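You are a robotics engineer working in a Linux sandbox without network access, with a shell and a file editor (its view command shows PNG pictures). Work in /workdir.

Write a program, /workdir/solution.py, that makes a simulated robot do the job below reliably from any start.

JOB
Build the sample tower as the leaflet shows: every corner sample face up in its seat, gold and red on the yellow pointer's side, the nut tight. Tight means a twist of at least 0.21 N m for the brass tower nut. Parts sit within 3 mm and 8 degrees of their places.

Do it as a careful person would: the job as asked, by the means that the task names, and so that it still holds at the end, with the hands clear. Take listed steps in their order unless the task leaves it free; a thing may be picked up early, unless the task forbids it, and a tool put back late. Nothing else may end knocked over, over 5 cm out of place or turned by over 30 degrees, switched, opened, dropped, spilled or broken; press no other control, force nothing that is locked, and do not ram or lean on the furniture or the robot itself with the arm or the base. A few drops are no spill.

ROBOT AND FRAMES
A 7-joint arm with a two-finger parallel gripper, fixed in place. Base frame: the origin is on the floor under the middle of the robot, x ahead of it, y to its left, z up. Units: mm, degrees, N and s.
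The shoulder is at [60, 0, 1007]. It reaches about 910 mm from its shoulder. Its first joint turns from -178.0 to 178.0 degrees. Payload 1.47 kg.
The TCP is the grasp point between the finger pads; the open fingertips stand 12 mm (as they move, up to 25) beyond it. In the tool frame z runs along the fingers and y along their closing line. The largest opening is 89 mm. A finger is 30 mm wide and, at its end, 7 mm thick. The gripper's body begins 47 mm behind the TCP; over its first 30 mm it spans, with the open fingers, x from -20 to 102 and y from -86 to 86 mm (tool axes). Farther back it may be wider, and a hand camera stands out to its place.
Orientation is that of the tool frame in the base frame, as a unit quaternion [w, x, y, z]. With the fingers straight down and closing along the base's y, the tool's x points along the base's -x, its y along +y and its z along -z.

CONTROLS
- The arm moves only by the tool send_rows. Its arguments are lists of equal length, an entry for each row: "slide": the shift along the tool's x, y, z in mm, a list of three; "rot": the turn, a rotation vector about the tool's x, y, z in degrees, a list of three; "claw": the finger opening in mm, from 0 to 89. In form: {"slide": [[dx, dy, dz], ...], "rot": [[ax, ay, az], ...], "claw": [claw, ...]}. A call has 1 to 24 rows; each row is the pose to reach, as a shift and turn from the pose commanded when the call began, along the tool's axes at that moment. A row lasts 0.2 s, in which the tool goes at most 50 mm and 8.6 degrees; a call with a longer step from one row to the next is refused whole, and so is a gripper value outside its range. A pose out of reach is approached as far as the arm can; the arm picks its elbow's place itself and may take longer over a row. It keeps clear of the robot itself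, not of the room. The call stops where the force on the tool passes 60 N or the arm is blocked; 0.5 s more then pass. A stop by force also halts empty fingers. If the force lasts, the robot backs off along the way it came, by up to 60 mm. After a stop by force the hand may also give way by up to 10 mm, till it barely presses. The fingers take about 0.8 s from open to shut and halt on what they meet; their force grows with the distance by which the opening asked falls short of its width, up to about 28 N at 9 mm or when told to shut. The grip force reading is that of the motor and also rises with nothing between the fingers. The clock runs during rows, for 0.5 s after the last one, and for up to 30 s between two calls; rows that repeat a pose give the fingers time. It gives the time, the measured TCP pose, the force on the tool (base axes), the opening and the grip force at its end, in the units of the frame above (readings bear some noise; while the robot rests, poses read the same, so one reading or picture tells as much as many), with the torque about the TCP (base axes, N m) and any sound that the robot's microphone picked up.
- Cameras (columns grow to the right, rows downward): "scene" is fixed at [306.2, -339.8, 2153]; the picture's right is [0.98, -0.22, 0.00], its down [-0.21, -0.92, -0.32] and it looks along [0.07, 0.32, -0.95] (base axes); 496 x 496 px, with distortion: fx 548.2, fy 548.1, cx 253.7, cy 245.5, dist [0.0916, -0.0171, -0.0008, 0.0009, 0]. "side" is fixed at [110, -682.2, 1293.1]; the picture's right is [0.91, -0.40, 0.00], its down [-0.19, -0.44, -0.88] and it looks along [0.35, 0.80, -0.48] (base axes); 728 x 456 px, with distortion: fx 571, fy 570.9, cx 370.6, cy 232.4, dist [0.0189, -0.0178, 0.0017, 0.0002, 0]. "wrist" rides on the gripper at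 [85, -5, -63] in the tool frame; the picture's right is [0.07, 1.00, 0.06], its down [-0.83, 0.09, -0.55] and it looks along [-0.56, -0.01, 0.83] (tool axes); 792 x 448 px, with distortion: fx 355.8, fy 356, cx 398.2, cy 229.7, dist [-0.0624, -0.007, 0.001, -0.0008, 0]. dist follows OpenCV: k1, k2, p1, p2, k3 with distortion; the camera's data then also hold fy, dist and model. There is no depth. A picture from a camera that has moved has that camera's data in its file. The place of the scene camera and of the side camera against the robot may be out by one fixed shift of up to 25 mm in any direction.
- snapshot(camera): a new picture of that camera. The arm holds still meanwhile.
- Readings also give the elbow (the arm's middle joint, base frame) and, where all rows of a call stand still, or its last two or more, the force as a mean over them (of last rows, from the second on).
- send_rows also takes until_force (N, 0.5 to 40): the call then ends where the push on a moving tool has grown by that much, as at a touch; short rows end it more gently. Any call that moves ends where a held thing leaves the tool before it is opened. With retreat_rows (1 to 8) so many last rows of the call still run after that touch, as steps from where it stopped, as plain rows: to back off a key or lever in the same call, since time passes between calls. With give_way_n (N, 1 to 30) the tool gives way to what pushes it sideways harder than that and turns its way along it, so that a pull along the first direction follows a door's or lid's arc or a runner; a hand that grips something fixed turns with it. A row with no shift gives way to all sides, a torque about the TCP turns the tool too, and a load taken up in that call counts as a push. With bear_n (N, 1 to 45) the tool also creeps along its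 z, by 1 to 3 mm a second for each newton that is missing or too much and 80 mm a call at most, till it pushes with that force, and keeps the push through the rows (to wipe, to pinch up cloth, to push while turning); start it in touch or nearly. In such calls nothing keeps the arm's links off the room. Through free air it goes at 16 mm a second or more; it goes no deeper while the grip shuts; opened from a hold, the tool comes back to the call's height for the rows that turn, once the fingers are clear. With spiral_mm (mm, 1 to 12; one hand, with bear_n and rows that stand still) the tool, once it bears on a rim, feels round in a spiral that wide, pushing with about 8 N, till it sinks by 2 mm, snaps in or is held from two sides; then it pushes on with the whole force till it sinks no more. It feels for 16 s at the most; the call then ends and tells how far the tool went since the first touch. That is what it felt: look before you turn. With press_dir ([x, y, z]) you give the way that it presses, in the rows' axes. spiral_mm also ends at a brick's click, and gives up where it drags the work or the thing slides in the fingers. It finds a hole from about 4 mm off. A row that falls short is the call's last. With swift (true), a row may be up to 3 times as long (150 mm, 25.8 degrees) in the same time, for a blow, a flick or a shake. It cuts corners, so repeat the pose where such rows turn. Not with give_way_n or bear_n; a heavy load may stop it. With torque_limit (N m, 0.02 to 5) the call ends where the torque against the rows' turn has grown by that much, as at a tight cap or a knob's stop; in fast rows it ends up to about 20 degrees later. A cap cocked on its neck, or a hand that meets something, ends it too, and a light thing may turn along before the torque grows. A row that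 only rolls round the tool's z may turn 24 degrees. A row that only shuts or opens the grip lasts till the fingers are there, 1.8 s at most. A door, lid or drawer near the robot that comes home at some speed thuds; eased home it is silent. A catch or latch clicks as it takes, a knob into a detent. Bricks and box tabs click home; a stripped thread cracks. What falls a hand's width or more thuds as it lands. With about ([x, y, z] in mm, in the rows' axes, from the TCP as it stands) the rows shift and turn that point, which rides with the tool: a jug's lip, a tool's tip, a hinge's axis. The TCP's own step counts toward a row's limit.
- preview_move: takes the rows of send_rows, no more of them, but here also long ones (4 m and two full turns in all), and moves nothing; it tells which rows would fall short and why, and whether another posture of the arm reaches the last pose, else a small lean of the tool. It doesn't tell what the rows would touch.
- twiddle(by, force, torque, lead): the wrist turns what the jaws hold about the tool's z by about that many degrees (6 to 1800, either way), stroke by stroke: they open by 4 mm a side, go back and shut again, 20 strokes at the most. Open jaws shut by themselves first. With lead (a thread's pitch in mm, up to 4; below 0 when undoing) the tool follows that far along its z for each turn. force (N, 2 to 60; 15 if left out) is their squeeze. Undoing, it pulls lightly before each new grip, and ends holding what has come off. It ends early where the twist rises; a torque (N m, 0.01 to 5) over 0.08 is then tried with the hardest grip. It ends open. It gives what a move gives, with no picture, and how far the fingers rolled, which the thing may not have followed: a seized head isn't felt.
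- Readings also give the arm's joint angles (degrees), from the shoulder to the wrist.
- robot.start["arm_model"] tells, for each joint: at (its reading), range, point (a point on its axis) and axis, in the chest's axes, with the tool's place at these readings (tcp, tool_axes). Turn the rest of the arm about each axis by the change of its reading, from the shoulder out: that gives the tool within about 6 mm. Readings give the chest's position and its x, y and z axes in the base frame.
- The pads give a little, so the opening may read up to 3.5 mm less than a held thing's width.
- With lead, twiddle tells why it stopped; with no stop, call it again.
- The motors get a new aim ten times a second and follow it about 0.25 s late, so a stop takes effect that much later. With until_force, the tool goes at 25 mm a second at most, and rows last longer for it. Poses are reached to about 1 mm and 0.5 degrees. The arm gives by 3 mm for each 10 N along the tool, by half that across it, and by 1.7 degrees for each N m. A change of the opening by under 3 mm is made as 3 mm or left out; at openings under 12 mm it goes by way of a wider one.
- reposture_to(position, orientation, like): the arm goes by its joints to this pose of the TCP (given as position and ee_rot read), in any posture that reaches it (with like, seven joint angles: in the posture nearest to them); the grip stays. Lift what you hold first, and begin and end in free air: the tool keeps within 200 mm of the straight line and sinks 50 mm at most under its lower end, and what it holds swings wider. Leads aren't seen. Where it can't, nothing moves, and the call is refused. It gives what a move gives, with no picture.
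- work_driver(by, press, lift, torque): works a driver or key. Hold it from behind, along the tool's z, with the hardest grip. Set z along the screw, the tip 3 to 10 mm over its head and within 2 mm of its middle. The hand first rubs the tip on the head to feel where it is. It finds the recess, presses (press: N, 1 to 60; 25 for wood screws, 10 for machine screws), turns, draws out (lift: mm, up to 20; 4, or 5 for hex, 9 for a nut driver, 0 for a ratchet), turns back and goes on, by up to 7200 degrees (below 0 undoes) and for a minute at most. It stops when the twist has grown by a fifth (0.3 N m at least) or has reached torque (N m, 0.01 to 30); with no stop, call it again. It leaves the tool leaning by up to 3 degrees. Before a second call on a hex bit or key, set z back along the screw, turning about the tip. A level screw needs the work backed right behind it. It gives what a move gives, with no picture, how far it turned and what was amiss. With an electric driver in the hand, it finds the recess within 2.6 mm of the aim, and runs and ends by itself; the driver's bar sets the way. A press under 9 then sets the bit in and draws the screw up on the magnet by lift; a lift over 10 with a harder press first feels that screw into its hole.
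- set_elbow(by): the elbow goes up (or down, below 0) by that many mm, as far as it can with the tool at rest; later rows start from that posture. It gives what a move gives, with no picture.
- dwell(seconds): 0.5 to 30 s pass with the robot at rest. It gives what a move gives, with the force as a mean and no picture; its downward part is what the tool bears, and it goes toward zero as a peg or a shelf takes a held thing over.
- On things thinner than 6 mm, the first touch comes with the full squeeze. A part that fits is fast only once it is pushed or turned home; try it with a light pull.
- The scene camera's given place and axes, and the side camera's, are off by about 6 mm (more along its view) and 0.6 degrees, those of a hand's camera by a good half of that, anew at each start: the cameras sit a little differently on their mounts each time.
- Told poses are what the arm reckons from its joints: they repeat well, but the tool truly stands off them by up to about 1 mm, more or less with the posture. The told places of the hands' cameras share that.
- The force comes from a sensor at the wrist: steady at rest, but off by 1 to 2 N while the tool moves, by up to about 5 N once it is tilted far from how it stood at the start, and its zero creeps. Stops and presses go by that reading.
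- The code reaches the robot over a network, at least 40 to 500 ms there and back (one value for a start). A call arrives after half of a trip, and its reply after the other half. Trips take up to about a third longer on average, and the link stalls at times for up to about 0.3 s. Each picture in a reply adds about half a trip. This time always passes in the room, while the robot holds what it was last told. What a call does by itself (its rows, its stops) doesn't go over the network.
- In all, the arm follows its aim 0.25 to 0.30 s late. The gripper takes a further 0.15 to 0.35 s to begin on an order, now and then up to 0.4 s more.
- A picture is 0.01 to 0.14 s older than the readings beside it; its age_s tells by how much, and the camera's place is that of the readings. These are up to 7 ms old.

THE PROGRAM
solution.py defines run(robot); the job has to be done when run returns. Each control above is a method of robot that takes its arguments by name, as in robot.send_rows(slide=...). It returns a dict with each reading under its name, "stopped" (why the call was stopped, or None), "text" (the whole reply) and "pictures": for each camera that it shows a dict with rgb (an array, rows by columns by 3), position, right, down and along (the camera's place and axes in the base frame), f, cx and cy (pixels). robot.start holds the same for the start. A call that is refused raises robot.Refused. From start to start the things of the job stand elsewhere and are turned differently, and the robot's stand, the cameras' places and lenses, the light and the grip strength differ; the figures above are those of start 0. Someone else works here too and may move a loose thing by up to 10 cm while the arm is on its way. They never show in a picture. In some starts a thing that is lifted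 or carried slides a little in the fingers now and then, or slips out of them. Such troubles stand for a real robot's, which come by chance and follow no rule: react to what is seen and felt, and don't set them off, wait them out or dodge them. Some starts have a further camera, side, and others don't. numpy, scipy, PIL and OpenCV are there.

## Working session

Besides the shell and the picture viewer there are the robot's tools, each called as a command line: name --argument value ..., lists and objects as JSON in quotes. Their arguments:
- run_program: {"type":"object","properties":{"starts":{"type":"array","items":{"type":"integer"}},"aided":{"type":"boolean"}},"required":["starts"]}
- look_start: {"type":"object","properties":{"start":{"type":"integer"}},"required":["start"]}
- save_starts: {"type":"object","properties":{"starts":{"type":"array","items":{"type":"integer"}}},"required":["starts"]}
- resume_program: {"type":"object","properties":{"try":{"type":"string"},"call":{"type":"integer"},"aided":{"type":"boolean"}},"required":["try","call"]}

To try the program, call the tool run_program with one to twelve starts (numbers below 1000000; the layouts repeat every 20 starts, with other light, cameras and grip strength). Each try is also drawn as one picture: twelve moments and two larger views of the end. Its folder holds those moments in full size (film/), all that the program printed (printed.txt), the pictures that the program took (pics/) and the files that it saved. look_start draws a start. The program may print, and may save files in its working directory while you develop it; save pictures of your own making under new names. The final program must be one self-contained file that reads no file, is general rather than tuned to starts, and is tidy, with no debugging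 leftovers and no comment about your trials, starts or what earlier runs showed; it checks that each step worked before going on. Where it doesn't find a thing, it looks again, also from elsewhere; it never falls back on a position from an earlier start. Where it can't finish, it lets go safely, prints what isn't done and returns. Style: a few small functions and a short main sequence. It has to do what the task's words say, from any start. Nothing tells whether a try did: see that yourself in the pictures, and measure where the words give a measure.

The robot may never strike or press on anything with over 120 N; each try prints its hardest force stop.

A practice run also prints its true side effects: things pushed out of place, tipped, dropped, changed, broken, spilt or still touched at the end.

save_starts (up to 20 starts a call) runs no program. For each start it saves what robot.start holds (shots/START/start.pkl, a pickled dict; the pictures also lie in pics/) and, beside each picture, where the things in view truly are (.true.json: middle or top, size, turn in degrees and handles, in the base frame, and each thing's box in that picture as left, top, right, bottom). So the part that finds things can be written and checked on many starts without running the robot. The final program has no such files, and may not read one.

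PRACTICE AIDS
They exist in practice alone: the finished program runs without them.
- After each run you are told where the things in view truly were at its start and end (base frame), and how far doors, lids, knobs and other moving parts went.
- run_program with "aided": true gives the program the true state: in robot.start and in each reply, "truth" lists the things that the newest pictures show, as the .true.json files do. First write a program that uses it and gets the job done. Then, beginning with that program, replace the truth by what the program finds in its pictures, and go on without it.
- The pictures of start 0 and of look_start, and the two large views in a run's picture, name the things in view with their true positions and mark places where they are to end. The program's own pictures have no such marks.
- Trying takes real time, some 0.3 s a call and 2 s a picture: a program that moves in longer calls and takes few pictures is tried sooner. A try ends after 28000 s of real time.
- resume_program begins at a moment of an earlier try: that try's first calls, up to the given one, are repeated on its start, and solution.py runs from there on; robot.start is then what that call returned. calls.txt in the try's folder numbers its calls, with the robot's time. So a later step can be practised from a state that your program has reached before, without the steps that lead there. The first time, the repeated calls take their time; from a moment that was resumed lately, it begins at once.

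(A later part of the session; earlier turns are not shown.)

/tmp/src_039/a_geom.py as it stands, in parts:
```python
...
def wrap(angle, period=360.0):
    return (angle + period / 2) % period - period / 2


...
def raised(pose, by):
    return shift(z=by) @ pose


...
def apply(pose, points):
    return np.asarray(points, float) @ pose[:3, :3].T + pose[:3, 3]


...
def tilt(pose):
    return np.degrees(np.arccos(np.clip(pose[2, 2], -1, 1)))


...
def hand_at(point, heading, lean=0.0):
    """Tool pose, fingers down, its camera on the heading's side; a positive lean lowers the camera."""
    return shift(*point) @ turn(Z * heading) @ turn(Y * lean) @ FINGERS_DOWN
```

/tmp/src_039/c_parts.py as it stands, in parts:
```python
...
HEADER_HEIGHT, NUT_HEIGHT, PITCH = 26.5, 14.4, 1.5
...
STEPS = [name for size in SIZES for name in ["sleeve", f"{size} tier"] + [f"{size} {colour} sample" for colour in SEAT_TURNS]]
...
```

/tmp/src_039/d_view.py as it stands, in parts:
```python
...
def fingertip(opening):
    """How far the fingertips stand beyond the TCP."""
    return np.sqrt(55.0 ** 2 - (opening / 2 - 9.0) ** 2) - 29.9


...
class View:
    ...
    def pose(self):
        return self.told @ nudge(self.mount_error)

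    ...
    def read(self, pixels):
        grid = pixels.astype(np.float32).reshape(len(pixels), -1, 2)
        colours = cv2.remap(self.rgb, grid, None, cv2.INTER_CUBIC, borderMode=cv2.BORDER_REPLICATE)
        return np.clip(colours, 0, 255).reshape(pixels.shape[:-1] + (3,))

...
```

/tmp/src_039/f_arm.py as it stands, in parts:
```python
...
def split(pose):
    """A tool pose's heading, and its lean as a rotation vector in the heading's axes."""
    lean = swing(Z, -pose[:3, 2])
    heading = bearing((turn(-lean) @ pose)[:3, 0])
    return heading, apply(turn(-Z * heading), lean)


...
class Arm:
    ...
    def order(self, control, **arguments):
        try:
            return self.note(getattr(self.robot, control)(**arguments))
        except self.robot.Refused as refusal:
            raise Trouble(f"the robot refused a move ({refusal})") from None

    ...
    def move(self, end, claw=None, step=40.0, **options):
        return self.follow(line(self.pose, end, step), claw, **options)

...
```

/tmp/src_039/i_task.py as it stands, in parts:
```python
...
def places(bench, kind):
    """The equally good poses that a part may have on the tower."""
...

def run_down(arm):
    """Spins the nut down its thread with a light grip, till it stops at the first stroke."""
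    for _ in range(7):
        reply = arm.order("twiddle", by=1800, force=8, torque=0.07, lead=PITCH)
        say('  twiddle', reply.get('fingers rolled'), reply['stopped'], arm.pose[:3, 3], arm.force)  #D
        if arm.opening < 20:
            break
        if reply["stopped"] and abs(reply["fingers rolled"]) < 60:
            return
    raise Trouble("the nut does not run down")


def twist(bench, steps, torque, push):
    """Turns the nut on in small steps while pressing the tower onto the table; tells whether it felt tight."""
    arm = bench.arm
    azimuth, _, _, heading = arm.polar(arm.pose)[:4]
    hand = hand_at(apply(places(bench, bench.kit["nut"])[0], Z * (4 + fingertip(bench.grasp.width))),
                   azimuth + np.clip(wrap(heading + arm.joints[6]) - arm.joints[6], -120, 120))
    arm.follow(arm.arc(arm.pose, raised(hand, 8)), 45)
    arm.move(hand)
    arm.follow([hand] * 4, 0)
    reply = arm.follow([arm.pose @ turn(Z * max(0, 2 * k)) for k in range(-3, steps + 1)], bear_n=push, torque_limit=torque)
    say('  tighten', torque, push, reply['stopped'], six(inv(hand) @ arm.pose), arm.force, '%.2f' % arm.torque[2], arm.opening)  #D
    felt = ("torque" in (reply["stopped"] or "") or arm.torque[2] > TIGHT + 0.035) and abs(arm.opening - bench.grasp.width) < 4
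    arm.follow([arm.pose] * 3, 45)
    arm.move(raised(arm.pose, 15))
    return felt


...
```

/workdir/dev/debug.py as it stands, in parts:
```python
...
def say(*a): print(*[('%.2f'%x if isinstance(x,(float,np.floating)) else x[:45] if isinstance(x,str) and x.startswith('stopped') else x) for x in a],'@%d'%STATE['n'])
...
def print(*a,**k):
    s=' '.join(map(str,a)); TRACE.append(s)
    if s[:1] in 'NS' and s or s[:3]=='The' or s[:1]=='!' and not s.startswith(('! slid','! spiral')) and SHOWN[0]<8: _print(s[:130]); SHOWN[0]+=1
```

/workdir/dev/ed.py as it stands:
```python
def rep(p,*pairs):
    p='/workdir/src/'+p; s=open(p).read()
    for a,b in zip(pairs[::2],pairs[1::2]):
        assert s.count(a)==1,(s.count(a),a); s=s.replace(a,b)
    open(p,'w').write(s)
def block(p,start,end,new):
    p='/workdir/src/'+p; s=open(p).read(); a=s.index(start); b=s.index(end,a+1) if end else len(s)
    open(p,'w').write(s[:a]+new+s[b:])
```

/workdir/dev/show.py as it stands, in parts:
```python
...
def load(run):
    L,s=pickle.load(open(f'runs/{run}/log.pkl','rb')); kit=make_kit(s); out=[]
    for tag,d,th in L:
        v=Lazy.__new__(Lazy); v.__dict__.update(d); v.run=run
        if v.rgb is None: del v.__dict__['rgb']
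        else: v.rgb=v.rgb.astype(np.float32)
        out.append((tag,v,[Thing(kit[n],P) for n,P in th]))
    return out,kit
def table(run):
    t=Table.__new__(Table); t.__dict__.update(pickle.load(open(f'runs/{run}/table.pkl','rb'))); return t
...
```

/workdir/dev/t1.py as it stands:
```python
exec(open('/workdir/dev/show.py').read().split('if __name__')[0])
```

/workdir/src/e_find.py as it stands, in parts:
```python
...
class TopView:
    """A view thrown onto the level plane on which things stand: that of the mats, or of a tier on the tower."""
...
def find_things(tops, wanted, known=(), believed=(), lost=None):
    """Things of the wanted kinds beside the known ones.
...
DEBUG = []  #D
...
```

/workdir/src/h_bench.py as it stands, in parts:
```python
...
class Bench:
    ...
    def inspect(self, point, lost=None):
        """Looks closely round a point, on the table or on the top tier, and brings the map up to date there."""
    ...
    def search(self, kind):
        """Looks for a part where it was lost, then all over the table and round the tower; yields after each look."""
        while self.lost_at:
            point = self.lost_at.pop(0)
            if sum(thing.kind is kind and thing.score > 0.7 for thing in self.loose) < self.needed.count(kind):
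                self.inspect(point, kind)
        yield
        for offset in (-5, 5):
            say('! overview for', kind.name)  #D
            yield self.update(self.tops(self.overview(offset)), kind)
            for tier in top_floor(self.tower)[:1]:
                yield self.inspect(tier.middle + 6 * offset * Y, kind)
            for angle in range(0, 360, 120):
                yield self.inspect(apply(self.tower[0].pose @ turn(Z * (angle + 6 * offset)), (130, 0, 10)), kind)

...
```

```bash
cd /workdir && python3 - <<'EOF'
import sys; sys.path.insert(0,'dev')
from ed import *
rep('h_bench.py', """        for offset in (-5, 5):
            say('! overview""", """        for offset in (-5, 5):
            for twin in [thing for thing in self.loose if thing.kind.colour == kind.colour and thing.kind is not kind]:
                yield self.inspect(twin.middle, kind)          # it may have been taken for another size
            say('! overview""")
EOF
cat dev/t7.py; cat > dev/t30.py <<'EOF'
exec(open('/workdir/dev/t1.py').read())
run=sys.argv[1]; L,kit=load(run); tb=table(run)
sv=[(v,th) for g,v,th in L if g=='survey']; views=[v for v,_ in sv]; th=sv[0][1]
foot=[t for g,v,t in L if g=='tower'][0][0]
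tops=[TopView(v,tb) for v in views]
tiers=[t for t in th if t.kind.form=='tier']
found=find_things(tops[::-1],[kit[n] for n in STEPS if 'sample' in n],tiers+[foot])
for t in DEBUG:
    if sys.argv[2] in t.kind.name: print(t.kind.name,t.middle,round(t.score,2),round(tilt(t.pose)),t in found)
EOF
python3 dev/t30.py 039_start403 white
```

```text
exec(open('/workdir/dev/t1.py').read())
exec(open('dev/t_find.py').read().split('if __name')[0].split('\n',1)[1])
for run in sys.argv[1:]:
    L,kit=load(run); T=table(run); i=int(run.split('start')[1]); t0=time.time()
    V=[v for t,v,th in L if t=='survey']; old=[th for t,v,th in L if t=='survey'][0]
    tops=[TopView(v,T) for v in V]; foot=refit(max((top.foot_guess(kit['foot']) for top in tops),key=lambda g:g.score),V,(4,4,4,0,0,3)); tiers=[t for t in old if t.kind.form=='tier']
    for t in tiers: t.score=1
    need=[kit[n] for n in STEPS]
    s=find_things(tops[::-1],[k for k in need if k.form=='sample'],tiers+[foot]); C=list(DEBUG)
    p=find_things(tops,[k for k in need if not k.size],s+tiers+[foot]); C+=DEBUG
    tr,_=truth_of(i); names={n for n,_,_ in tr}
    print(run,len(s+p+tiers),'%.0fs'%(time.time()-t0),'gold',[round(float(t.score),2) for t in s if t.kind.colour=='gold'],'moved',[t.kind.name for t in s+p if not any(o.kind is t.kind and coincide(o,t) for o in old)],'false',[(c.kind.name[:12],round(float(c.score),2)) for c in sorted(C,key=lambda c:-c.score) if not any(c.kind is t.kind and coincide(c,t) for t in s+p)][:2])
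    m=report([t for t in s+p+tiers if t.kind.name in names],i); m.remove('foot')
    if m: print('   missing',m)
large white sample [ 763.82 -510.04  755.11] 0.59 14 False
medium white sample [ 755.35 -504.97  760.67] 0.63 14 False
small white sample [ 751.19 -504.16  761.54] 0.56 13 False
large white sample [ 786.29 -540.87  761.66] 0.42 0 False
medium white sample [ 779.8  -549.82  763.31] 0.54 16 False
small white sample [ 770.3  -558.3   758.79] 0.45 0 False
large white sample [ 803.6  -516.16  760.14] 0.45 0 False
medium white sample [ 807.49 -504.47  760.85] 0.45 0 False
small white sample [ 803.23 -492.19  759.48] 0.45 0 False
small white sample [ 380.9  -333.3   763.71] 0.77 0 True
medium white sample [ 552.5  -305.18  762.66] 0.76 0 False
small white sample [ 551.95 -299.41  765.06] 0.74 0 False
medium white sample [350.32 -87.58 762.71] 0.82 0 True
small white sample [350.66 -94.75 758.26] 0.6 0 False
large white sample [809.71  77.49 758.99] 0.48 0 False
medium white sample [798.4   64.34 757.47] 0.56 0 False
small white sample [828.68 107.5  756.05] 0.35 0 False
medium white sample [772.6   75.73 760.86] 0.45 0 False
small white sample [778.1   70.92 762.96] 0.47 0 False
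small white sample [ 755.93 -498.58  761.08] 0.58 15 False
large white sample [ 777.66 -545.94  758.04] 0.48 0 False
small white sample [ 759.82 -548.87  758.96] 0.57 10 False
small white sample [ 810.54 -503.72  759.93] 0.48 0 False
large white sample [ 990.85 -277.33  758.12] 0.39 0 False
small white sample [ 983.77 -240.4   757.49] 0.34 0 False
small white sample [ 973.58 -290.23  758.4 ] 0.35 0 False
small white sample [ 994.61 -192.72  758.54] 0.32 0 False
small white sample [917.34   4.91 768.43] 0.34 0 False
large white sample [836.19  94.91 758.54] 0.34 0 False
small white sample [785.6   67.03 762.57] 0.46 0 False
small white sample [789.33  59.57 757.85] 0.56 0 False
small white sample [915.49  88.61 759.51] 0.2 0 False
large white sample [ 777.43 -498.39  755.39] 0.51 0 False
small white sample [ 807.36 -506.01  763.46] 0.48 0 False
small white sample [ 553.48 -300.53  762.56] 0.65 0 False
small white sample [ 990.75 -239.2   752.28] 0.42 0 False
small white sample [ 979.51 -287.    753.08] 0.42 0 False
small white sample [1012.93 -136.8   751.9 ] 0.14 0 False
large white sample [1018.28   81.41  761.03] 0.35 0 False
large white sample [806.78  77.06 770.38] 0.42 0 False
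large white sample [851.74  85.14 761.05] 0.34 0 False
small white sample [839.17  67.09 767.83] 0.31 0 False
large white sample [1035.64  215.66  746.52] 0.31 0 False
small white sample [1036.04  198.72  761.64] 0.5 0 False
large white sample [1002.11  276.85  752.9 ] 0.18 0 False
small white sample [1029.65  258.19  758.78] 0.4 0 False
large white sample [1023.72  334.25  766.13] 0.2 0 False
small white sample [1012.19  316.73  761.9 ] 0.38 0 False
small white sample [950.01 384.92 756.61] 0.29 0 False
small white sample [ 551.99 -301.05  763.05] 0.69 0 False
large white sample [935.95  18.59 761.67] 0.21 0 False
small white sample [939.23   4.19 757.17] 0.15 0 False
large white sample [806.05  66.97 758.53] 0.59 0 False
small white sample [799.69 157.6  755.73] 0.36 0 False
small white sample [921.42 415.71 756.34] 0.45 0 False
small white sample [856.94 304.63 754.33] 0.42 0 False
small white sample [853.01 254.17 763.56] 0.41 0 False
large white sample [ 998.53 -130.4   755.02] 0.11 0 False
small white sample [ 970.01 -113.    752.16] 0.12 0 False
large white sample [806.2   65.8  757.65] 0.55 9 False
small white sample [785.13  30.99 757.02] 0.38 0 False
small white sample [798.15  84.54 758.29] 0.49 0 False
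small white sample [862.43 -41.85 757.6 ] 0.24 0 False
small white sample [1034.03  -14.11  752.9 ] 0.25 0 False
large white sample [1066.86   70.87  760.75] 0.56 0 False
small white sample [1058.54   79.87  761.9 ] 0.56 0 False
small white sample [1047.     34.07  759.9 ] 0.3 0 False
small white sample [1034.49  225.07  763.55] 0.41 0 False
small white sample [830.72 240.47 760.79] 0.41 0 False
small white sample [1000.42  302.11  746.45] 0.2 0 False
large white sample [969.91 419.98 754.61] 0.41 0 False
small white sample [951.86 421.11 753.79] 0.43 0 False
small white sample [967.4  377.12 763.65] 0.34 0 False
small white sample [900.55 416.46 754.37] 0.32 0 False
large white sample [807.18  58.12 762.95] 0.49 0 False
small white sample [788.52  65.81 764.53] 0.45 0 False
small white sample [770.18  81.9  759.94] 0.42 0 False
small white sample [809.87 143.34 764.49] 0.37 0 False
large white sample [868.02 160.09 769.58] 0.21 0 False
small white sample [865.86 125.86 763.85] 0.26 0 False
small white sample [884.52 175.64 768.01] 0.17 0 False
small white sample [806.78 130.58 762.35] 0.37 0 False
small white sample [850.11 297.   759.51] 0.42 0 False
```

```bash
cd /workdir && for d in runs/039_start*; do echo "$d $(grep -h 'tighten \| turned ' $d/trace.txt | sed -e 's/  */ /g' | awk '{ if ($1=="tighten") {printf "| T %s %s %s tq=%s ", $2,$3,($4=="None"?"none":"stop"),$(NF-2)} else {printf "| rot %s ", $(NF-2)} }')"; done; python3 dev/t26.py 039 | tail -20; python3 dev/t16.py 039 | tail -12
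```

```text
runs/039_start400 | rot -0.1] | T 0.30 4.64 stop tq=-0.07 | rot -0.4] | T 0.33 5.05 stop tq=-0.18 | rot 0.4] 
runs/039_start401 | rot -0.2] | T 0.30 4.65 stop tq=-0.01 | rot -0.1] | T 0.33 4.77 stop tq=-0.07 | rot 0.5] 
runs/039_start402 | rot -0.8] | T 0.30 5.30 stop tq=-0.25 | rot -0.4] | T 0.33 5.68 stop tq=-0.08 | rot -0.1] 
runs/039_start403 | rot 0.2] | T 0.30 4.73 none tq=0.24 | rot -0.6] | T 0.30 5.30 stop tq=-0.14 | rot -0.2] | T 0.33 5.48 stop tq=-0.11 | rot -0.1] 
runs/039_start404 | rot -0.8] | T 0.30 5.26 stop tq=-0.07 | rot 0.2] | T 0.33 5.46 stop tq=-0.22 | rot -0.6] 
runs/039_start405 | rot -0.8] | T 0.30 5.31 stop tq=-0.16 | rot -0.8] | T 0.33 6.09 stop tq=-0.30 | rot 0.1] 
runs/039_start408 | rot ] | T 0.30 4.52 stop tq=-0.21 | rot -0.2] | T 0.33 4.73 stop tq=-0.20 | rot 0.2] 
runs/039_start412 | rot -0.2] | T 0.30 4.66 stop tq=-0.05 | rot -0.3] | T 0.33 4.97 stop tq=-0.20 | rot -0.1] 
runs/039_start413 | rot -0.7] | T 0.30 5.23 none tq=0.19 | rot -0.2] | T 0.30 5.42 stop tq=-0.27 | rot -0.1] | T 0.33 5.52 stop tq=-0.25 | rot ] 
runs/039_start414 | rot -0.3] | T 0.30 4.76 stop tq=-0.15 | rot ] | T 0.33 4.79 stop tq=-0.14 | rot ] 
runs/039_start416 
runs/039_start418 | rot 5.8] | T 0.30 10.26 none tq=0.26 | rot -0.2] | T 0.33 10.44 stop tq=-0.14 | rot 0.3] 
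039_start400 small gold [-0.5  0.6 -1.4  0.2  1.8  0.1] 0.89 | flat [-0.7  0.2 -0.3 -0.4] 0.78
039_start404 small gold [ 0.5  0.3 -1.4  0.4  0.3  1. ] 0.82 | flat [-0.4 -0.  -0.   0.8] 0.81
white 33 [ 0.  -0.   0.5  0.5 -0.2  0.1] [0.3 0.3 0.3 0.6 0.6 0.4]
blue 33 [ 0.  -0.  -0.1  0.1 -0.5 -0. ] [0.4 0.3 0.4 0.3 0.7 0.5]
red 33 [-0.1  0.1 -0.2  0.2  0.1  0.1] [0.4 0.4 0.5 0.4 0.5 0.5]
gold 33 [-0.1  0.1 -0.3  0.1  0.2 -0.1] [0.6 0.6 0.6 0.7 0.7 0.8]
136 mean [ 0.2  0.   0.4 -0.   0.7  0.   0.2  0.   0.4 -0.   0.6 -0. ] sd [0.5 0.4 1.1 0.2 1.4 0.3 0.5 0.5 1.  0.2 1.3 0.3]
corr x 0.8099264712331236 y 0.776572996536458
039_start414 large gold sample 68.29 [(array([ 0.2, -0.1,  0.5,  1.2]), 0.89), (array([ 0.3, -0.3,  0.5,  0.7]), 0.9)] [('False', np.float64(-0.5))] [-1.3 -0.6 -1.2 -0.1  1.   0.2] 0.8
check mean [-0.   0.  -0.   0.2 -0.1  0. ] sd [0.4 0.4 0.6 0.6 0.7 0.6]
final left [-1.3 -0.9 -0.3  0.1  0.2  0.4  0.4] 0.0
```

```bash
cd /workdir && grep -n "tier on foot" runs/039_start418/trace.txt | tail -4 | cut -c1-150; tail -42 runs/039_start418/trace.txt | cut -c1-170
```

```text
216:  tier on foot [ -0.1  -0.  131.6   0.    0.   89.9] colour 0.53 0.70 @429
231:  tier on foot [ -0.1   0.2 131.5  -0.   -0.   89.7] colour 0.70 0.71 @456
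246:  tier on foot [ -0.1   0.1 131.7  -0.1   0.2  89.8] colour 0.68 0.74 @489
261:  tier on foot [ -0.2  -0.  131.7   0.1   0.2  90.1] colour 0.56 0.76 @523
  inhand [ 0.4 -0.6  0.8  0.2  0.6  0.3] 0.83 41.90 #185 @510
  tier [ 0.1 -0.4  0.1  0.2  0.  -0.1] 0.86 #186 @510
  lower False [-0.3  0.6  0.2 -0.2  0.  -0.1] [-0.1 -0.2  0.2] @511
  tower [ 0.2  0.6  0.5  0.   0.  -1. ] 0.72 0.77 #188 @523
  tier on foot [ -0.2  -0.  131.7   0.1   0.2  90.1] colour 0.56 0.76 @523
  CHECK [-1.  -0.4 -0.2 -0.1 -0.  -1.6] 0.80 0.50 #189 @523
 inspect [280.  505.6 764.7] 2 / 2 #191 @531
header at [280.4 505.3 751.1] tilt 0.00 0.90 @531
  plan 0.18 20.79 inf @531
  pre [-0.1 -0.1 -0.2  0.   0.   0. ] 0.89 room 30.00 #192 @534
  down None [-0.1  0.1 -0.4 -0.2  0.1 -0.1] [ 46.  31.  22. 109. -17.  43. -28.] @535
  route [  0   0   0   0   0   0 175 175 175 175 175 175] 0.00 5 @537
  inhand [ 0.6  0.1 -0.2  0.  -0.1  0.2] 0.86 21.20 #193 @539
  rod [ 0.2  0.2 -0.1] 0.73 #194 @539
  lower False [ 0.8 -0.1 -0.4  0.1  0.3 -0.1] [-0.4 -0.1 -0.2] @540
  lower True [-0.1  0.5  0.   0.1  0.1 -0.1] [-0.3 -0.7  0.5] @541
  tower [-0.2 -0.1  0.1  0.   0.   0.2] 0.79 0.79 #196 @548
  CHECK [ 0.1  0.4  0.6  0.6 -0.6 -0.3] 0.81 0.50 #197 @548
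 inspect [359.3 374.1 758.7] 1 / 1 #199 @553
nut at [358.9 373.8 749.2] tilt 0.00 0.83 @553
  plan 0.04 29.73 inf @553
  pre [-1.   0.2 -0.3  0.  -0.   0. ] 0.63 room 30.00 #200 @556
  down None [-0.2 -0.7 -0.1 -0.1 -0.2  0.2] [ 36.  20.  15. 126.  -9.  34.  31.] @557
  route [  0   0   0 177 177 177 177 177 177 177 177 177 177 177 177 177] 0.00 5 @559
  inhand [ 0.1 -0.4  0.8  0.   0.2  0. ] 0.67 30.10 #201 @561
  rod [ 0.4  0.1 -0.2] 0.76 #202 @561
  lower False [-0.1 -0.  -0.4 -0.  -0.4  0.2] [-0.4  0.2 -0.8] @562
  lower True [-0.8  1.   9.4  0.2  0.  -0. ] [-0.5 -0.4  0.2] @563
  started [434.3 168.  956.3] [2.  0.9 0.5] [  2.9 -11.6  20.  130.5   5.   60.   99.5] None @564
  pull [-0.1 -0.1  0.2] [ 4.   2.3 -1.9] stopped in row 6: the force on the tool chang @565
  twiddle 960.00 None [434.2 166.7 954.1] [-0.5  0.2  0. ] @566
  twiddle 900.00 None [434.5 166.9 949.8] [-0.3  0.   0.2] @567
  twiddle 489.00 the twist at the wrist rose to the torque asked for [434.3 166.7 948.3] [-0.5 -0.1  0.1] @568
  twiddle 0.00 the twist at the wrist rose to the torque asked for [434.3 166.7 948.4] [-0.5  0.3  0.1] @569
  turned [1.8 0.9 0.1 0.  0.  5.8] 0.65 @571
  tighten 0.30 10.26 None [-0.3  0.7  0.3 -0.2  0.3  9.1] [-7.6 -4.5  9.9] 0.26 30.10 @575
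  turned [-0.  -0.4 -0.1  0.   0.  -0.2] 0.66 @578
  tighten 0.33 10.44 stopped in row 9: the torque grew by the amou [-0.2  0.4  0.2 -0.1  0.2  7.9] [-1.1  1.   0. ] -0.14 30.40 @582
  turned [-0.2  0.1 -0.2  0.   0.   0.3] 0.57 @585
  tower [-0.1  0.2  0.2  0.   0.  -0.6] 0.71 0.74 #204 @589
  CHECK [-0.5  0.2  1.1  0.2 -0.  -0. ] 0.73 0.50 #205 @589
The tower is built and the nut is tight.
```

View /workdir/runs/039_start418/film.png

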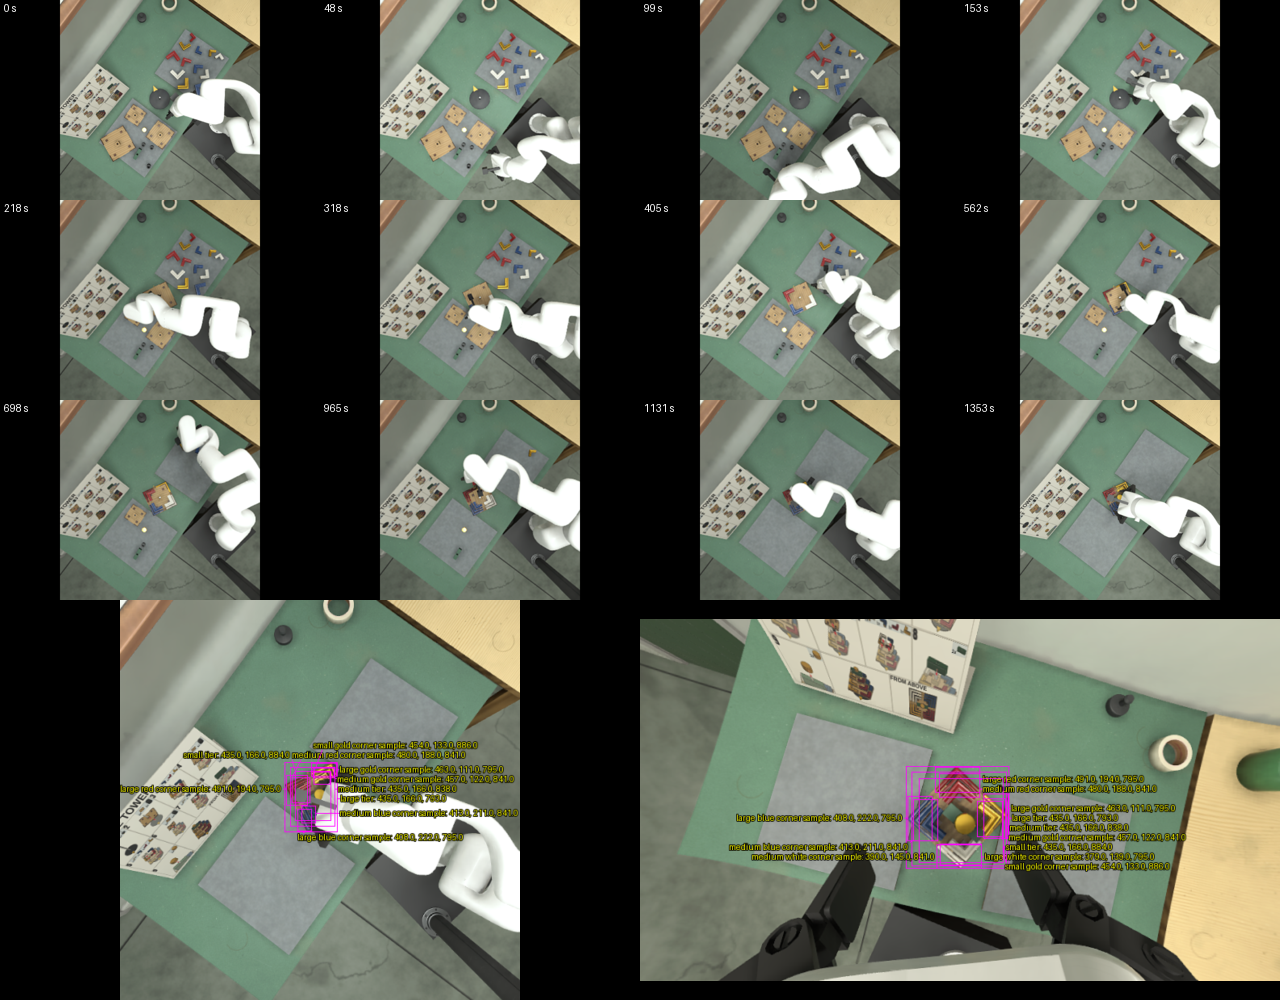

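```bash
cd /workdir && grep "^56[3-9] \|^570 " runs/039_start418/texts.txt | cut -c1-900; python3 dev/show.py 039_start418 197c 202c 205c
```

```text
563 send_rows {'claw': 1, 'until_force': 5} | t: 1125.4 position: [434.4, 168.0, 958.7] ee_rot: [-0.002, 0.641, 0.768, 0.004] ft_force: [-0.5, -0.4, 0.2] torque: [0.02, -0.06, 0.01] gripper_width: 30.1 grasp_force: 27.9 joint angles: [18.8, -10.9, 4.9, 130.1, 1.6, 60.5, -77.5] elbow: [55.0, 3.1, 1304.9] joints allow a turn about the tool's z of: [260.0, -100.0] chest position: [0.1, 0.1, 1007.1] chest axes: [[1.0, 0.0, 0.0], [0.0, 1.0, 0.0], [0.0, 0.0, 1.0]] stopped in row 1: the force on the tool changed by as much as was asked; the commanded pose now lies on the row's line, as far along as the tool got
564 send_rows {'claw': 18, 'bear_n': 5} | t: 1129.6 position: [434.3, 168.0, 956.3] ee_rot: [-0.006, 0.769, -0.639, -0.001] ft_force: [2.0, 0.9, 0.5] torque: [-0.04, -0.12, 0.02] gripper_width: 30.1 grasp_force: 28.1 joint angles: [2.9, -11.6, 20.0, 130.5, 5.0, 60.0, 99.5] elbow: [48.2, 17.1, 1303.8] joints allow a turn about the tool's z of: [80.0, -280.0] chest position: [0.2, 0.1, 1007.1] chest axes: [[1.0, 0.0, -0.0001], [0.0, 1.0, 0.0], [0.0001, 0.0, 1.0]]
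565 send_rows {'claw': 10, 'until_force': 9} | t: 1131.4 position: [434.2, 167.9, 956.5] ee_rot: [-0.004, 0.768, -0.641, -0.004] ft_force: [4.0, 2.3, -1.9] torque: [-0.02, 0.04, 0.02] gripper_width: 30.1 grasp_force: 28.1 joint angles: [2.9, -11.5, 19.9, 130.3, 5.2, 60.4, 99.6] elbow: [48.9, 17.0, 1303.9] joints allow a turn about the tool's z of: [80.0, -280.0] chest position: [0.3, 0.2, 1007.1] chest axes: [[1.0, 0.0, -0.0002], [0.0, 1.0, -0.0001], [0.0002, 0.0001, 1.0]] stopped in row 6: the force on the tool changed by as much as was asked; the commanded pose now lies on the row's line, as far along as the tool got
566 twiddle {'by': 1800, 'force': 8, 'torque': 0.07, 'lead': 1.5} | t: 1195.5 position: [434.2, 166.7, 954.1] ee_rot: [0.005, -0.344, 0.939, 0.003] ft_force: [-0.5, 0.2, 0.0] mean force: [-0.62, 0.27, 0.01] torque: [-0.01, -0.09, 0.02] gripper_width: 45.2 grasp_force: 0.1 joint angles: [-2.8, -12.1, 25.3, 130.9, 6.3, 59.6, 158.6] elbow: [46.1, 23.1, 1303.1] chest position: [0.1, 0.1, 1007.1] chest axes: [[1.0, 0.0, 0.0], [0.0, 1.0, 0.0], [0.0, 0.0, 1.0]] fingers rolled: 960.0 strokes: 6
567 twiddle {'by': 1800, 'force': 8, 'torque': 0.07, 'lead': 1.5} | t: 1257.3 position: [434.5, 166.9, 949.8] ee_rot: [0.007, -0.338, 0.941, -0.003] ft_force: [-0.3, 0.0, 0.2] mean force: [-0.39, 0.02, 0.19] torque: [0.02, -0.06, 0.02] gripper_width: 45.2 grasp_force: 0.1 joint angles: [-3.0, -11.9, 25.9, 131.5, 5.6, 58.7, 160.1] elbow: [47.1, 24.1, 1302.8] chest position: [0.1, 0.1, 1007.1] chest axes: [[1.0, 0.0, 0.0], [0.0, 1.0, 0.0], [0.0, 0.0, 1.0]] fingers rolled: 900.0 strokes: 6
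568 twiddle {'by': 1800, 'force': 8, 'torque': 0.07, 'lead': 1.5} | t: 1306.2 position: [434.3, 166.7, 948.3] ee_rot: [-0.001, 0.915, -0.404, 0.007] ft_force: [-0.5, -0.1, 0.1] mean force: [-0.48, 0.06, 0.11] torque: [0.03, -0.08, 0.02] gripper_width: 45.2 grasp_force: 0.1 joint angles: [6.1, -11.1, 17.3, 131.6, 3.2, 58.4, 69.0] elbow: [51.1, 14.8, 1304.0] chest position: [0.1, 0.1, 1007.1] chest axes: [[1.0, 0.0, 0.0], [0.0, 1.0, 0.0], [0.0, 0.0, 1.0]] fingers rolled: 489.0 strokes: 5 stopped: the twist at the wrist rose to the torque asked for
569 twiddle {'by': 1800, 'force': 8, 'torque': 0.07, 'lead': 1.5} | t: 1318.1 position: [434.3, 166.7, 948.4] ee_rot: [0.0, 0.916, -0.402, 0.007] ft_force: [-0.5, 0.3, 0.1] mean force: [-0.52, 0.24, 0.02] torque: [-0.02, -0.09, 0.03] gripper_width: 45.2 grasp_force: 0.2 joint angles: [6.1, -11.0, 17.3, 131.5, 3.2, 58.5, 68.9] elbow: [51.1, 14.8, 1304.0] chest position: [0.1, 0.1, 1007.1] chest axes: [[1.0, 0.0, 0.0], [0.0, 1.0, 0.0], [0.0, 0.0, 1.0]] fingers rolled: 0.0 strokes: 2 stopped: the twist at the wrist rose to the torque asked for
570 send_rows {'claw': 1} | t: 1319.5 position: [434.6, 166.7, 963.6] ee_rot: [-0.001, 0.916, -0.402, 0.008] ft_force: [-0.5, 0.1, 0.0] torque: [0.01, -0.09, 0.03] gripper_width: 0.0 grasp_force: 23.1 joint angles: [6.1, -12.1, 17.1, 130.0, 3.4, 60.9, 68.7] elbow: [46.1, 13.9, 1304.1] joints allow a turn about the tool's z of: [110.0, -250.0] chest position: [0.1, 0.1, 1007.1] chest axes: [[1.0, 0.0, 0.0], [0.0, 1.0, 0.0], [0.0, 0.0, 1.0]]
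```

View /workdir/v/a.png

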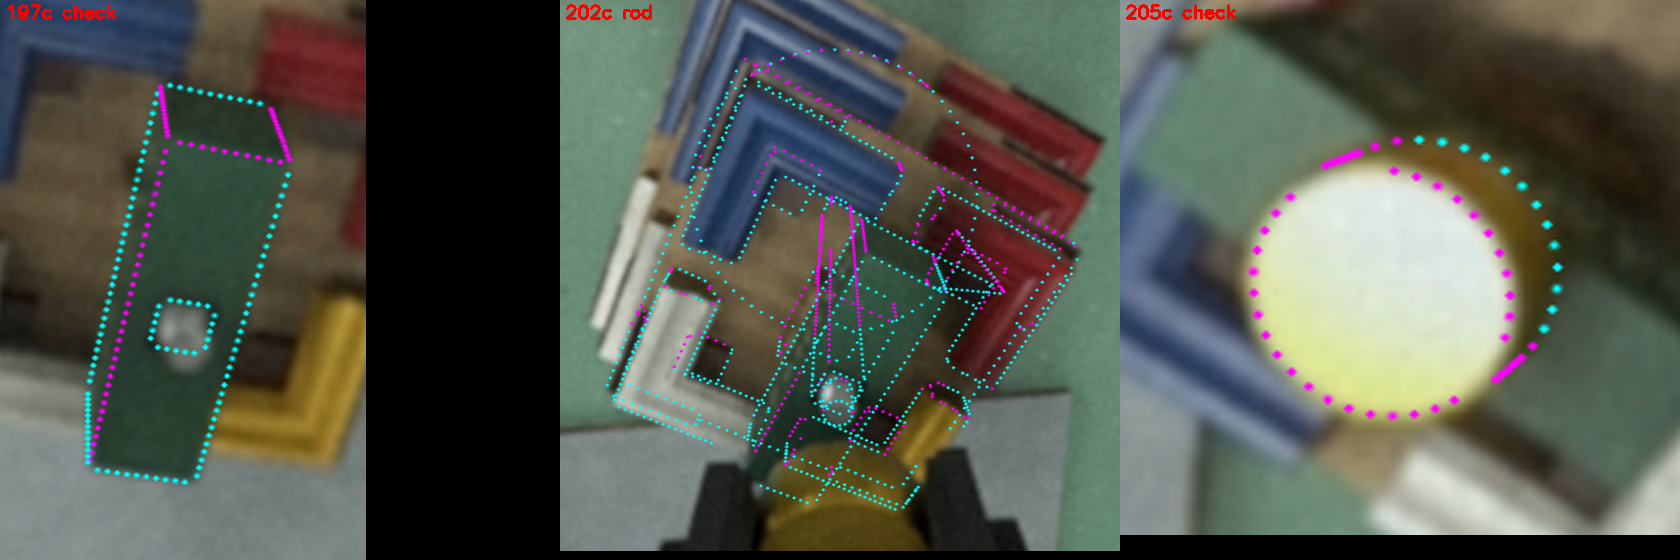

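```bash
cd /workdir && cat > dev/t31.py <<'EOF'
import re,glob,sys
for d in sorted(sum([glob.glob(f'runs/{p}_*') for p in sys.argv[1:]],[])):
    T=open(d+'/trace.txt').read().split('\n')
    ks=[k for k,l in enumerate(T) if l.startswith('  started')]
    if not ks: continue
    k=ks[-1]; num=lambda l:[float(x) for x in re.findall(r'-?\d+\.\d*',l)]
    low=[l for l in T[:k] if l.startswith('  lower')][-1]; call=int(low.split('@')[1])
    tx={int(l.split()[0]):l for l in open(d+'/texts.txt')}
    z0=num(tx[call].split('position:')[1])[2]; left=num(low)[2]; zs=num(T[k])[2]
    tw=[l for l in T[k:] if l.startswith('  twiddle')]
    rolled=sum(num(l)[0] for l in tw); ze=num(tw[-1])[3]
    gap=left-(z0-zs)
    print(d[5:],'gap at touch %.1f after start %.1f rolled %d -> %.2f mm/turn; tips vs first grip %.1f'%(left,gap,rolled,gap/rolled*360,ze-(z0-left)),[l for l in T[k:] if l.startswith('  turned')][0][9:50])
EOF
python3 dev/t31.py 036 039; grep -n "PITCH" src/*.py; grep -n "nut" src/c_parts.py
```

```text
036_start304 gap at touch 8.4 after start 7.7 rolled 2132 -> 1.30 mm/turn; tips vs first grip -0.2 [ 0.4  0.5 -0.5  0.   0.  -0.3] 0.76 @698
036_start306 gap at touch 7.0 after start 6.4 rolled 1774 -> 1.30 mm/turn; tips vs first grip 1.4 [-0.1 -0.5  0.3  0.   0.  -0. ] 0.81 @535
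036_start307 gap at touch 9.7 after start 9.1 rolled 2362 -> 1.39 mm/turn; tips vs first grip 2.4 [ 1.1  1.3 -0.1  0.   0.   0.9] 0.73 @575
036_start309 gap at touch 7.5 after start 6.7 rolled 2134 -> 1.13 mm/turn; tips vs first grip 0.1 [-0.6 -1.3 -0.   0.   0.   0.5] 0.81 @598
036_start310 gap at touch 7.4 after start 6.8 rolled 1611 -> 1.52 mm/turn; tips vs first grip 2.2 [-0.6  0.2  0.1  0.   0.  -0.2] 0.83 @537
036_start311 gap at touch 9.7 after start 7.7 rolled 1747 -> 1.59 mm/turn; tips vs first grip 3.6 [-0.3  1.7  0.2  0.   0.  -0.3] 0.76 @543
036_start315 gap at touch 11.0 after start 6.3 rolled 1604 -> 1.41 mm/turn; tips vs first grip 1.8 [ 0.2 -0.3 -0.2  0.   0.   0.7] 0.61 @585
036_start317 gap at touch 8.3 after start 7.8 rolled 1934 -> 1.45 mm/turn; tips vs first grip 3.0 [-0.2  0.1  0.1  0.   0.  -0.4] 0.83 @580
036_start319 gap at touch 9.4 after start 9.0 rolled 1982 -> 1.63 mm/turn; tips vs first grip 3.0 [ 0.2 -0.3 -0.2  0.   0.  -0. ] 0.73 @540
039_start400 gap at touch 7.5 after start 6.8 rolled 1687 -> 1.45 mm/turn; tips vs first grip 0.7 [ 0.4 -0.6 -0.5  0.   0.  -0.1] 0.78 @571
039_start401 gap at touch 9.0 after start 8.1 rolled 1809 -> 1.61 mm/turn; tips vs first grip 4.0 [ 0.1 -0.2 -0.1  0.   0.  -0.2] 0.76 @578
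039_start402 gap at touch 9.6 after start 8.9 rolled 2023 -> 1.58 mm/turn; tips vs first grip 2.9 [ 0.   0.6 -0.2  0.   0.  -0.8] 0.69 @620
039_start403 gap at touch 9.1 after start 8.3 rolled 2279 -> 1.31 mm/turn; tips vs first grip 1.6 [ 0.3 -0.2 -0.1  0.   0.   0.2] 0.77 @687
039_start404 gap at touch 9.6 after start 8.8 rolled 2134 -> 1.48 mm/turn; tips vs first grip 2.4 [ 0.3 -0.2 -0.   0.   0.  -0.8] 0.66 @636
039_start405 gap at touch 10.8 after start 10.4 rolled 2425 -> 1.54 mm/turn; tips vs first grip 3.0 [ 1.1 -0.6 -0.   0.   0.  -0.8] 0.82 @552
039_start408 gap at touch 10.0 after start 9.2 rolled 2160 -> 1.53 mm/turn; tips vs first grip 3.1 [-0.2 -0.3 -0.3  0.   0.  -0. ] 0.85 @581
039_start412 gap at touch 10.2 after start 9.6 rolled 2303 -> 1.50 mm/turn; tips vs first grip 2.0 [ 0.7 -0.6 -0.5  0.   0.  -0.2] 0.90 @678
039_start413 gap at touch 7.3 after start 6.7 rolled 1880 -> 1.28 mm/turn; tips vs first grip 1.9 [ 1.   0.4 -0.   0.   0.  -0.7] 0.80 @626
039_start414 gap at touch 7.9 after start 7.1 rolled 1798 -> 1.42 mm/turn; tips vs first grip 1.2 [ 0.2  0.3 -0.2  0.   0.  -0.3] 0.85 @602
039_start418 gap at touch 9.4 after start 7.0 rolled 2349 -> 1.07 mm/turn; tips vs first grip -0.9 [1.8 0.9 0.1 0.  0.  5.8] 0.65 @571
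src/c_parts.py:6:HEADER_HEIGHT, NUT_HEIGHT, PITCH = 26.5, 14.4, 1.5
src/i_task.py:259:        reply = arm.order("twiddle", by=1800, force=8, torque=0.07, lead=PITCH)
13:STEPS += ["header", "nut"]
14:OTHER_RESTS = {"sleeve": [Y * 90], "header": [X * 90, X * 180], "nut": [X * 90, X * 180], "sample": [X * -90, Y * 90, X * 180]}
66:    nut = [np.c_[circle(r), [z] * 36] for r, z in ((14.8, 0), (14.8, 12.8), (13.8, NUT_HEIGHT))]
70:             Kind("header", "green", 180, header, scale), Kind("nut", "brass", 0, [(nut, False)], scale)]
```

```bash
cd /workdir && python3 - <<'EOF'
import sys; sys.path.insert(0,'dev')
from ed import *
rep('i_task.py', '''def run_down(arm):
    """Spins the nut down its thread with a light grip, till it stops at the first stroke."""
    for _ in range(7):
        reply = arm.order("twiddle", by=1800, force=8, torque=0.07, lead=PITCH)
''', '''def nut_grip(bench):
    """Where the TCP holds the nut once it is down, the fingertips clear of the header."""
    return apply(places(bench, bench.kit["nut"])[0], Z * (4.5 + fingertip(bench.grasp.width)))


def run_down(bench):
    """Spins the nut down its thread with a light grip, till it stops at the first stroke."""
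    arm = bench.arm
    for _ in range(7):
        lead = np.clip((arm.pose[2, 3] - nut_grip(bench)[2]) / 2.5, 0.1, PITCH)          # a call makes about 2.5 turns
        reply = arm.order("twiddle", by=1800, force=8, torque=0.07, lead=float(lead))
''', '''    hand = hand_at(apply(places(bench, bench.kit["nut"])[0], Z * (4 + fingertip(bench.grasp.width))),
                   azimuth + np.clip(wrap(heading + arm.joints[6]) - arm.joints[6], -120, 120))
''', '''    hand = hand_at(nut_grip(bench), azimuth + np.clip(wrap(heading + arm.joints[6]) - arm.joints[6], -120, 120))
''', '''    run_down(arm)
    arm.move(raised(arm.pose, 15))
''', '''    run_down(bench)
    arm.move(raised(arm.pose, 15), 45)
''')
EOF
dev/build.sh
cat > dev/t32.py <<'EOF'
# largest forces seen at the end of calls
import re,glob,sys
import numpy as np
for d in sorted(sum([glob.glob(f'runs/{p}_*') for p in sys.argv[1:]],[])):
    out=[]
    for l in open(d+'/texts.txt'):
        m=re.search(r'ft_force: \[([^\]]*)\]',l)
        if m:
            f=np.array(eval('['+m.group(1)+']'))
            if np.linalg.norm(f)>6: out.append((l.split()[0],'B' if 'bear_n' in l else 'U' if 'until' in l.split('|')[0] else '',f.round().astype(int).tolist()))
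    print(d[5:],' '.join(f'{a}{b}{c}'.replace(' ','') for a,b,c in out))
EOF
python3 dev/t32.py 039
```

```text
039_start400 
039_start401 
039_start402 
039_start403 318B[0,0,8] 691B[-2,-2,6]
039_start404 
039_start405 
039_start408 
039_start412 247U[-4,0,6]
039_start413 630B[-4,-3,6]
039_start414 
039_start416 
039_start418 88U[-2,-4,8] 575B[-8,-4,10]
```

```bash
cd /workdir && rm -rf /tmp/src_040 && cp -r src /tmp/src_040; df -h /workdir | tail -1; du -sh runs
```

```text
/dev/vda        252G  8.0G   74G  10% /
6.2G	runs
```

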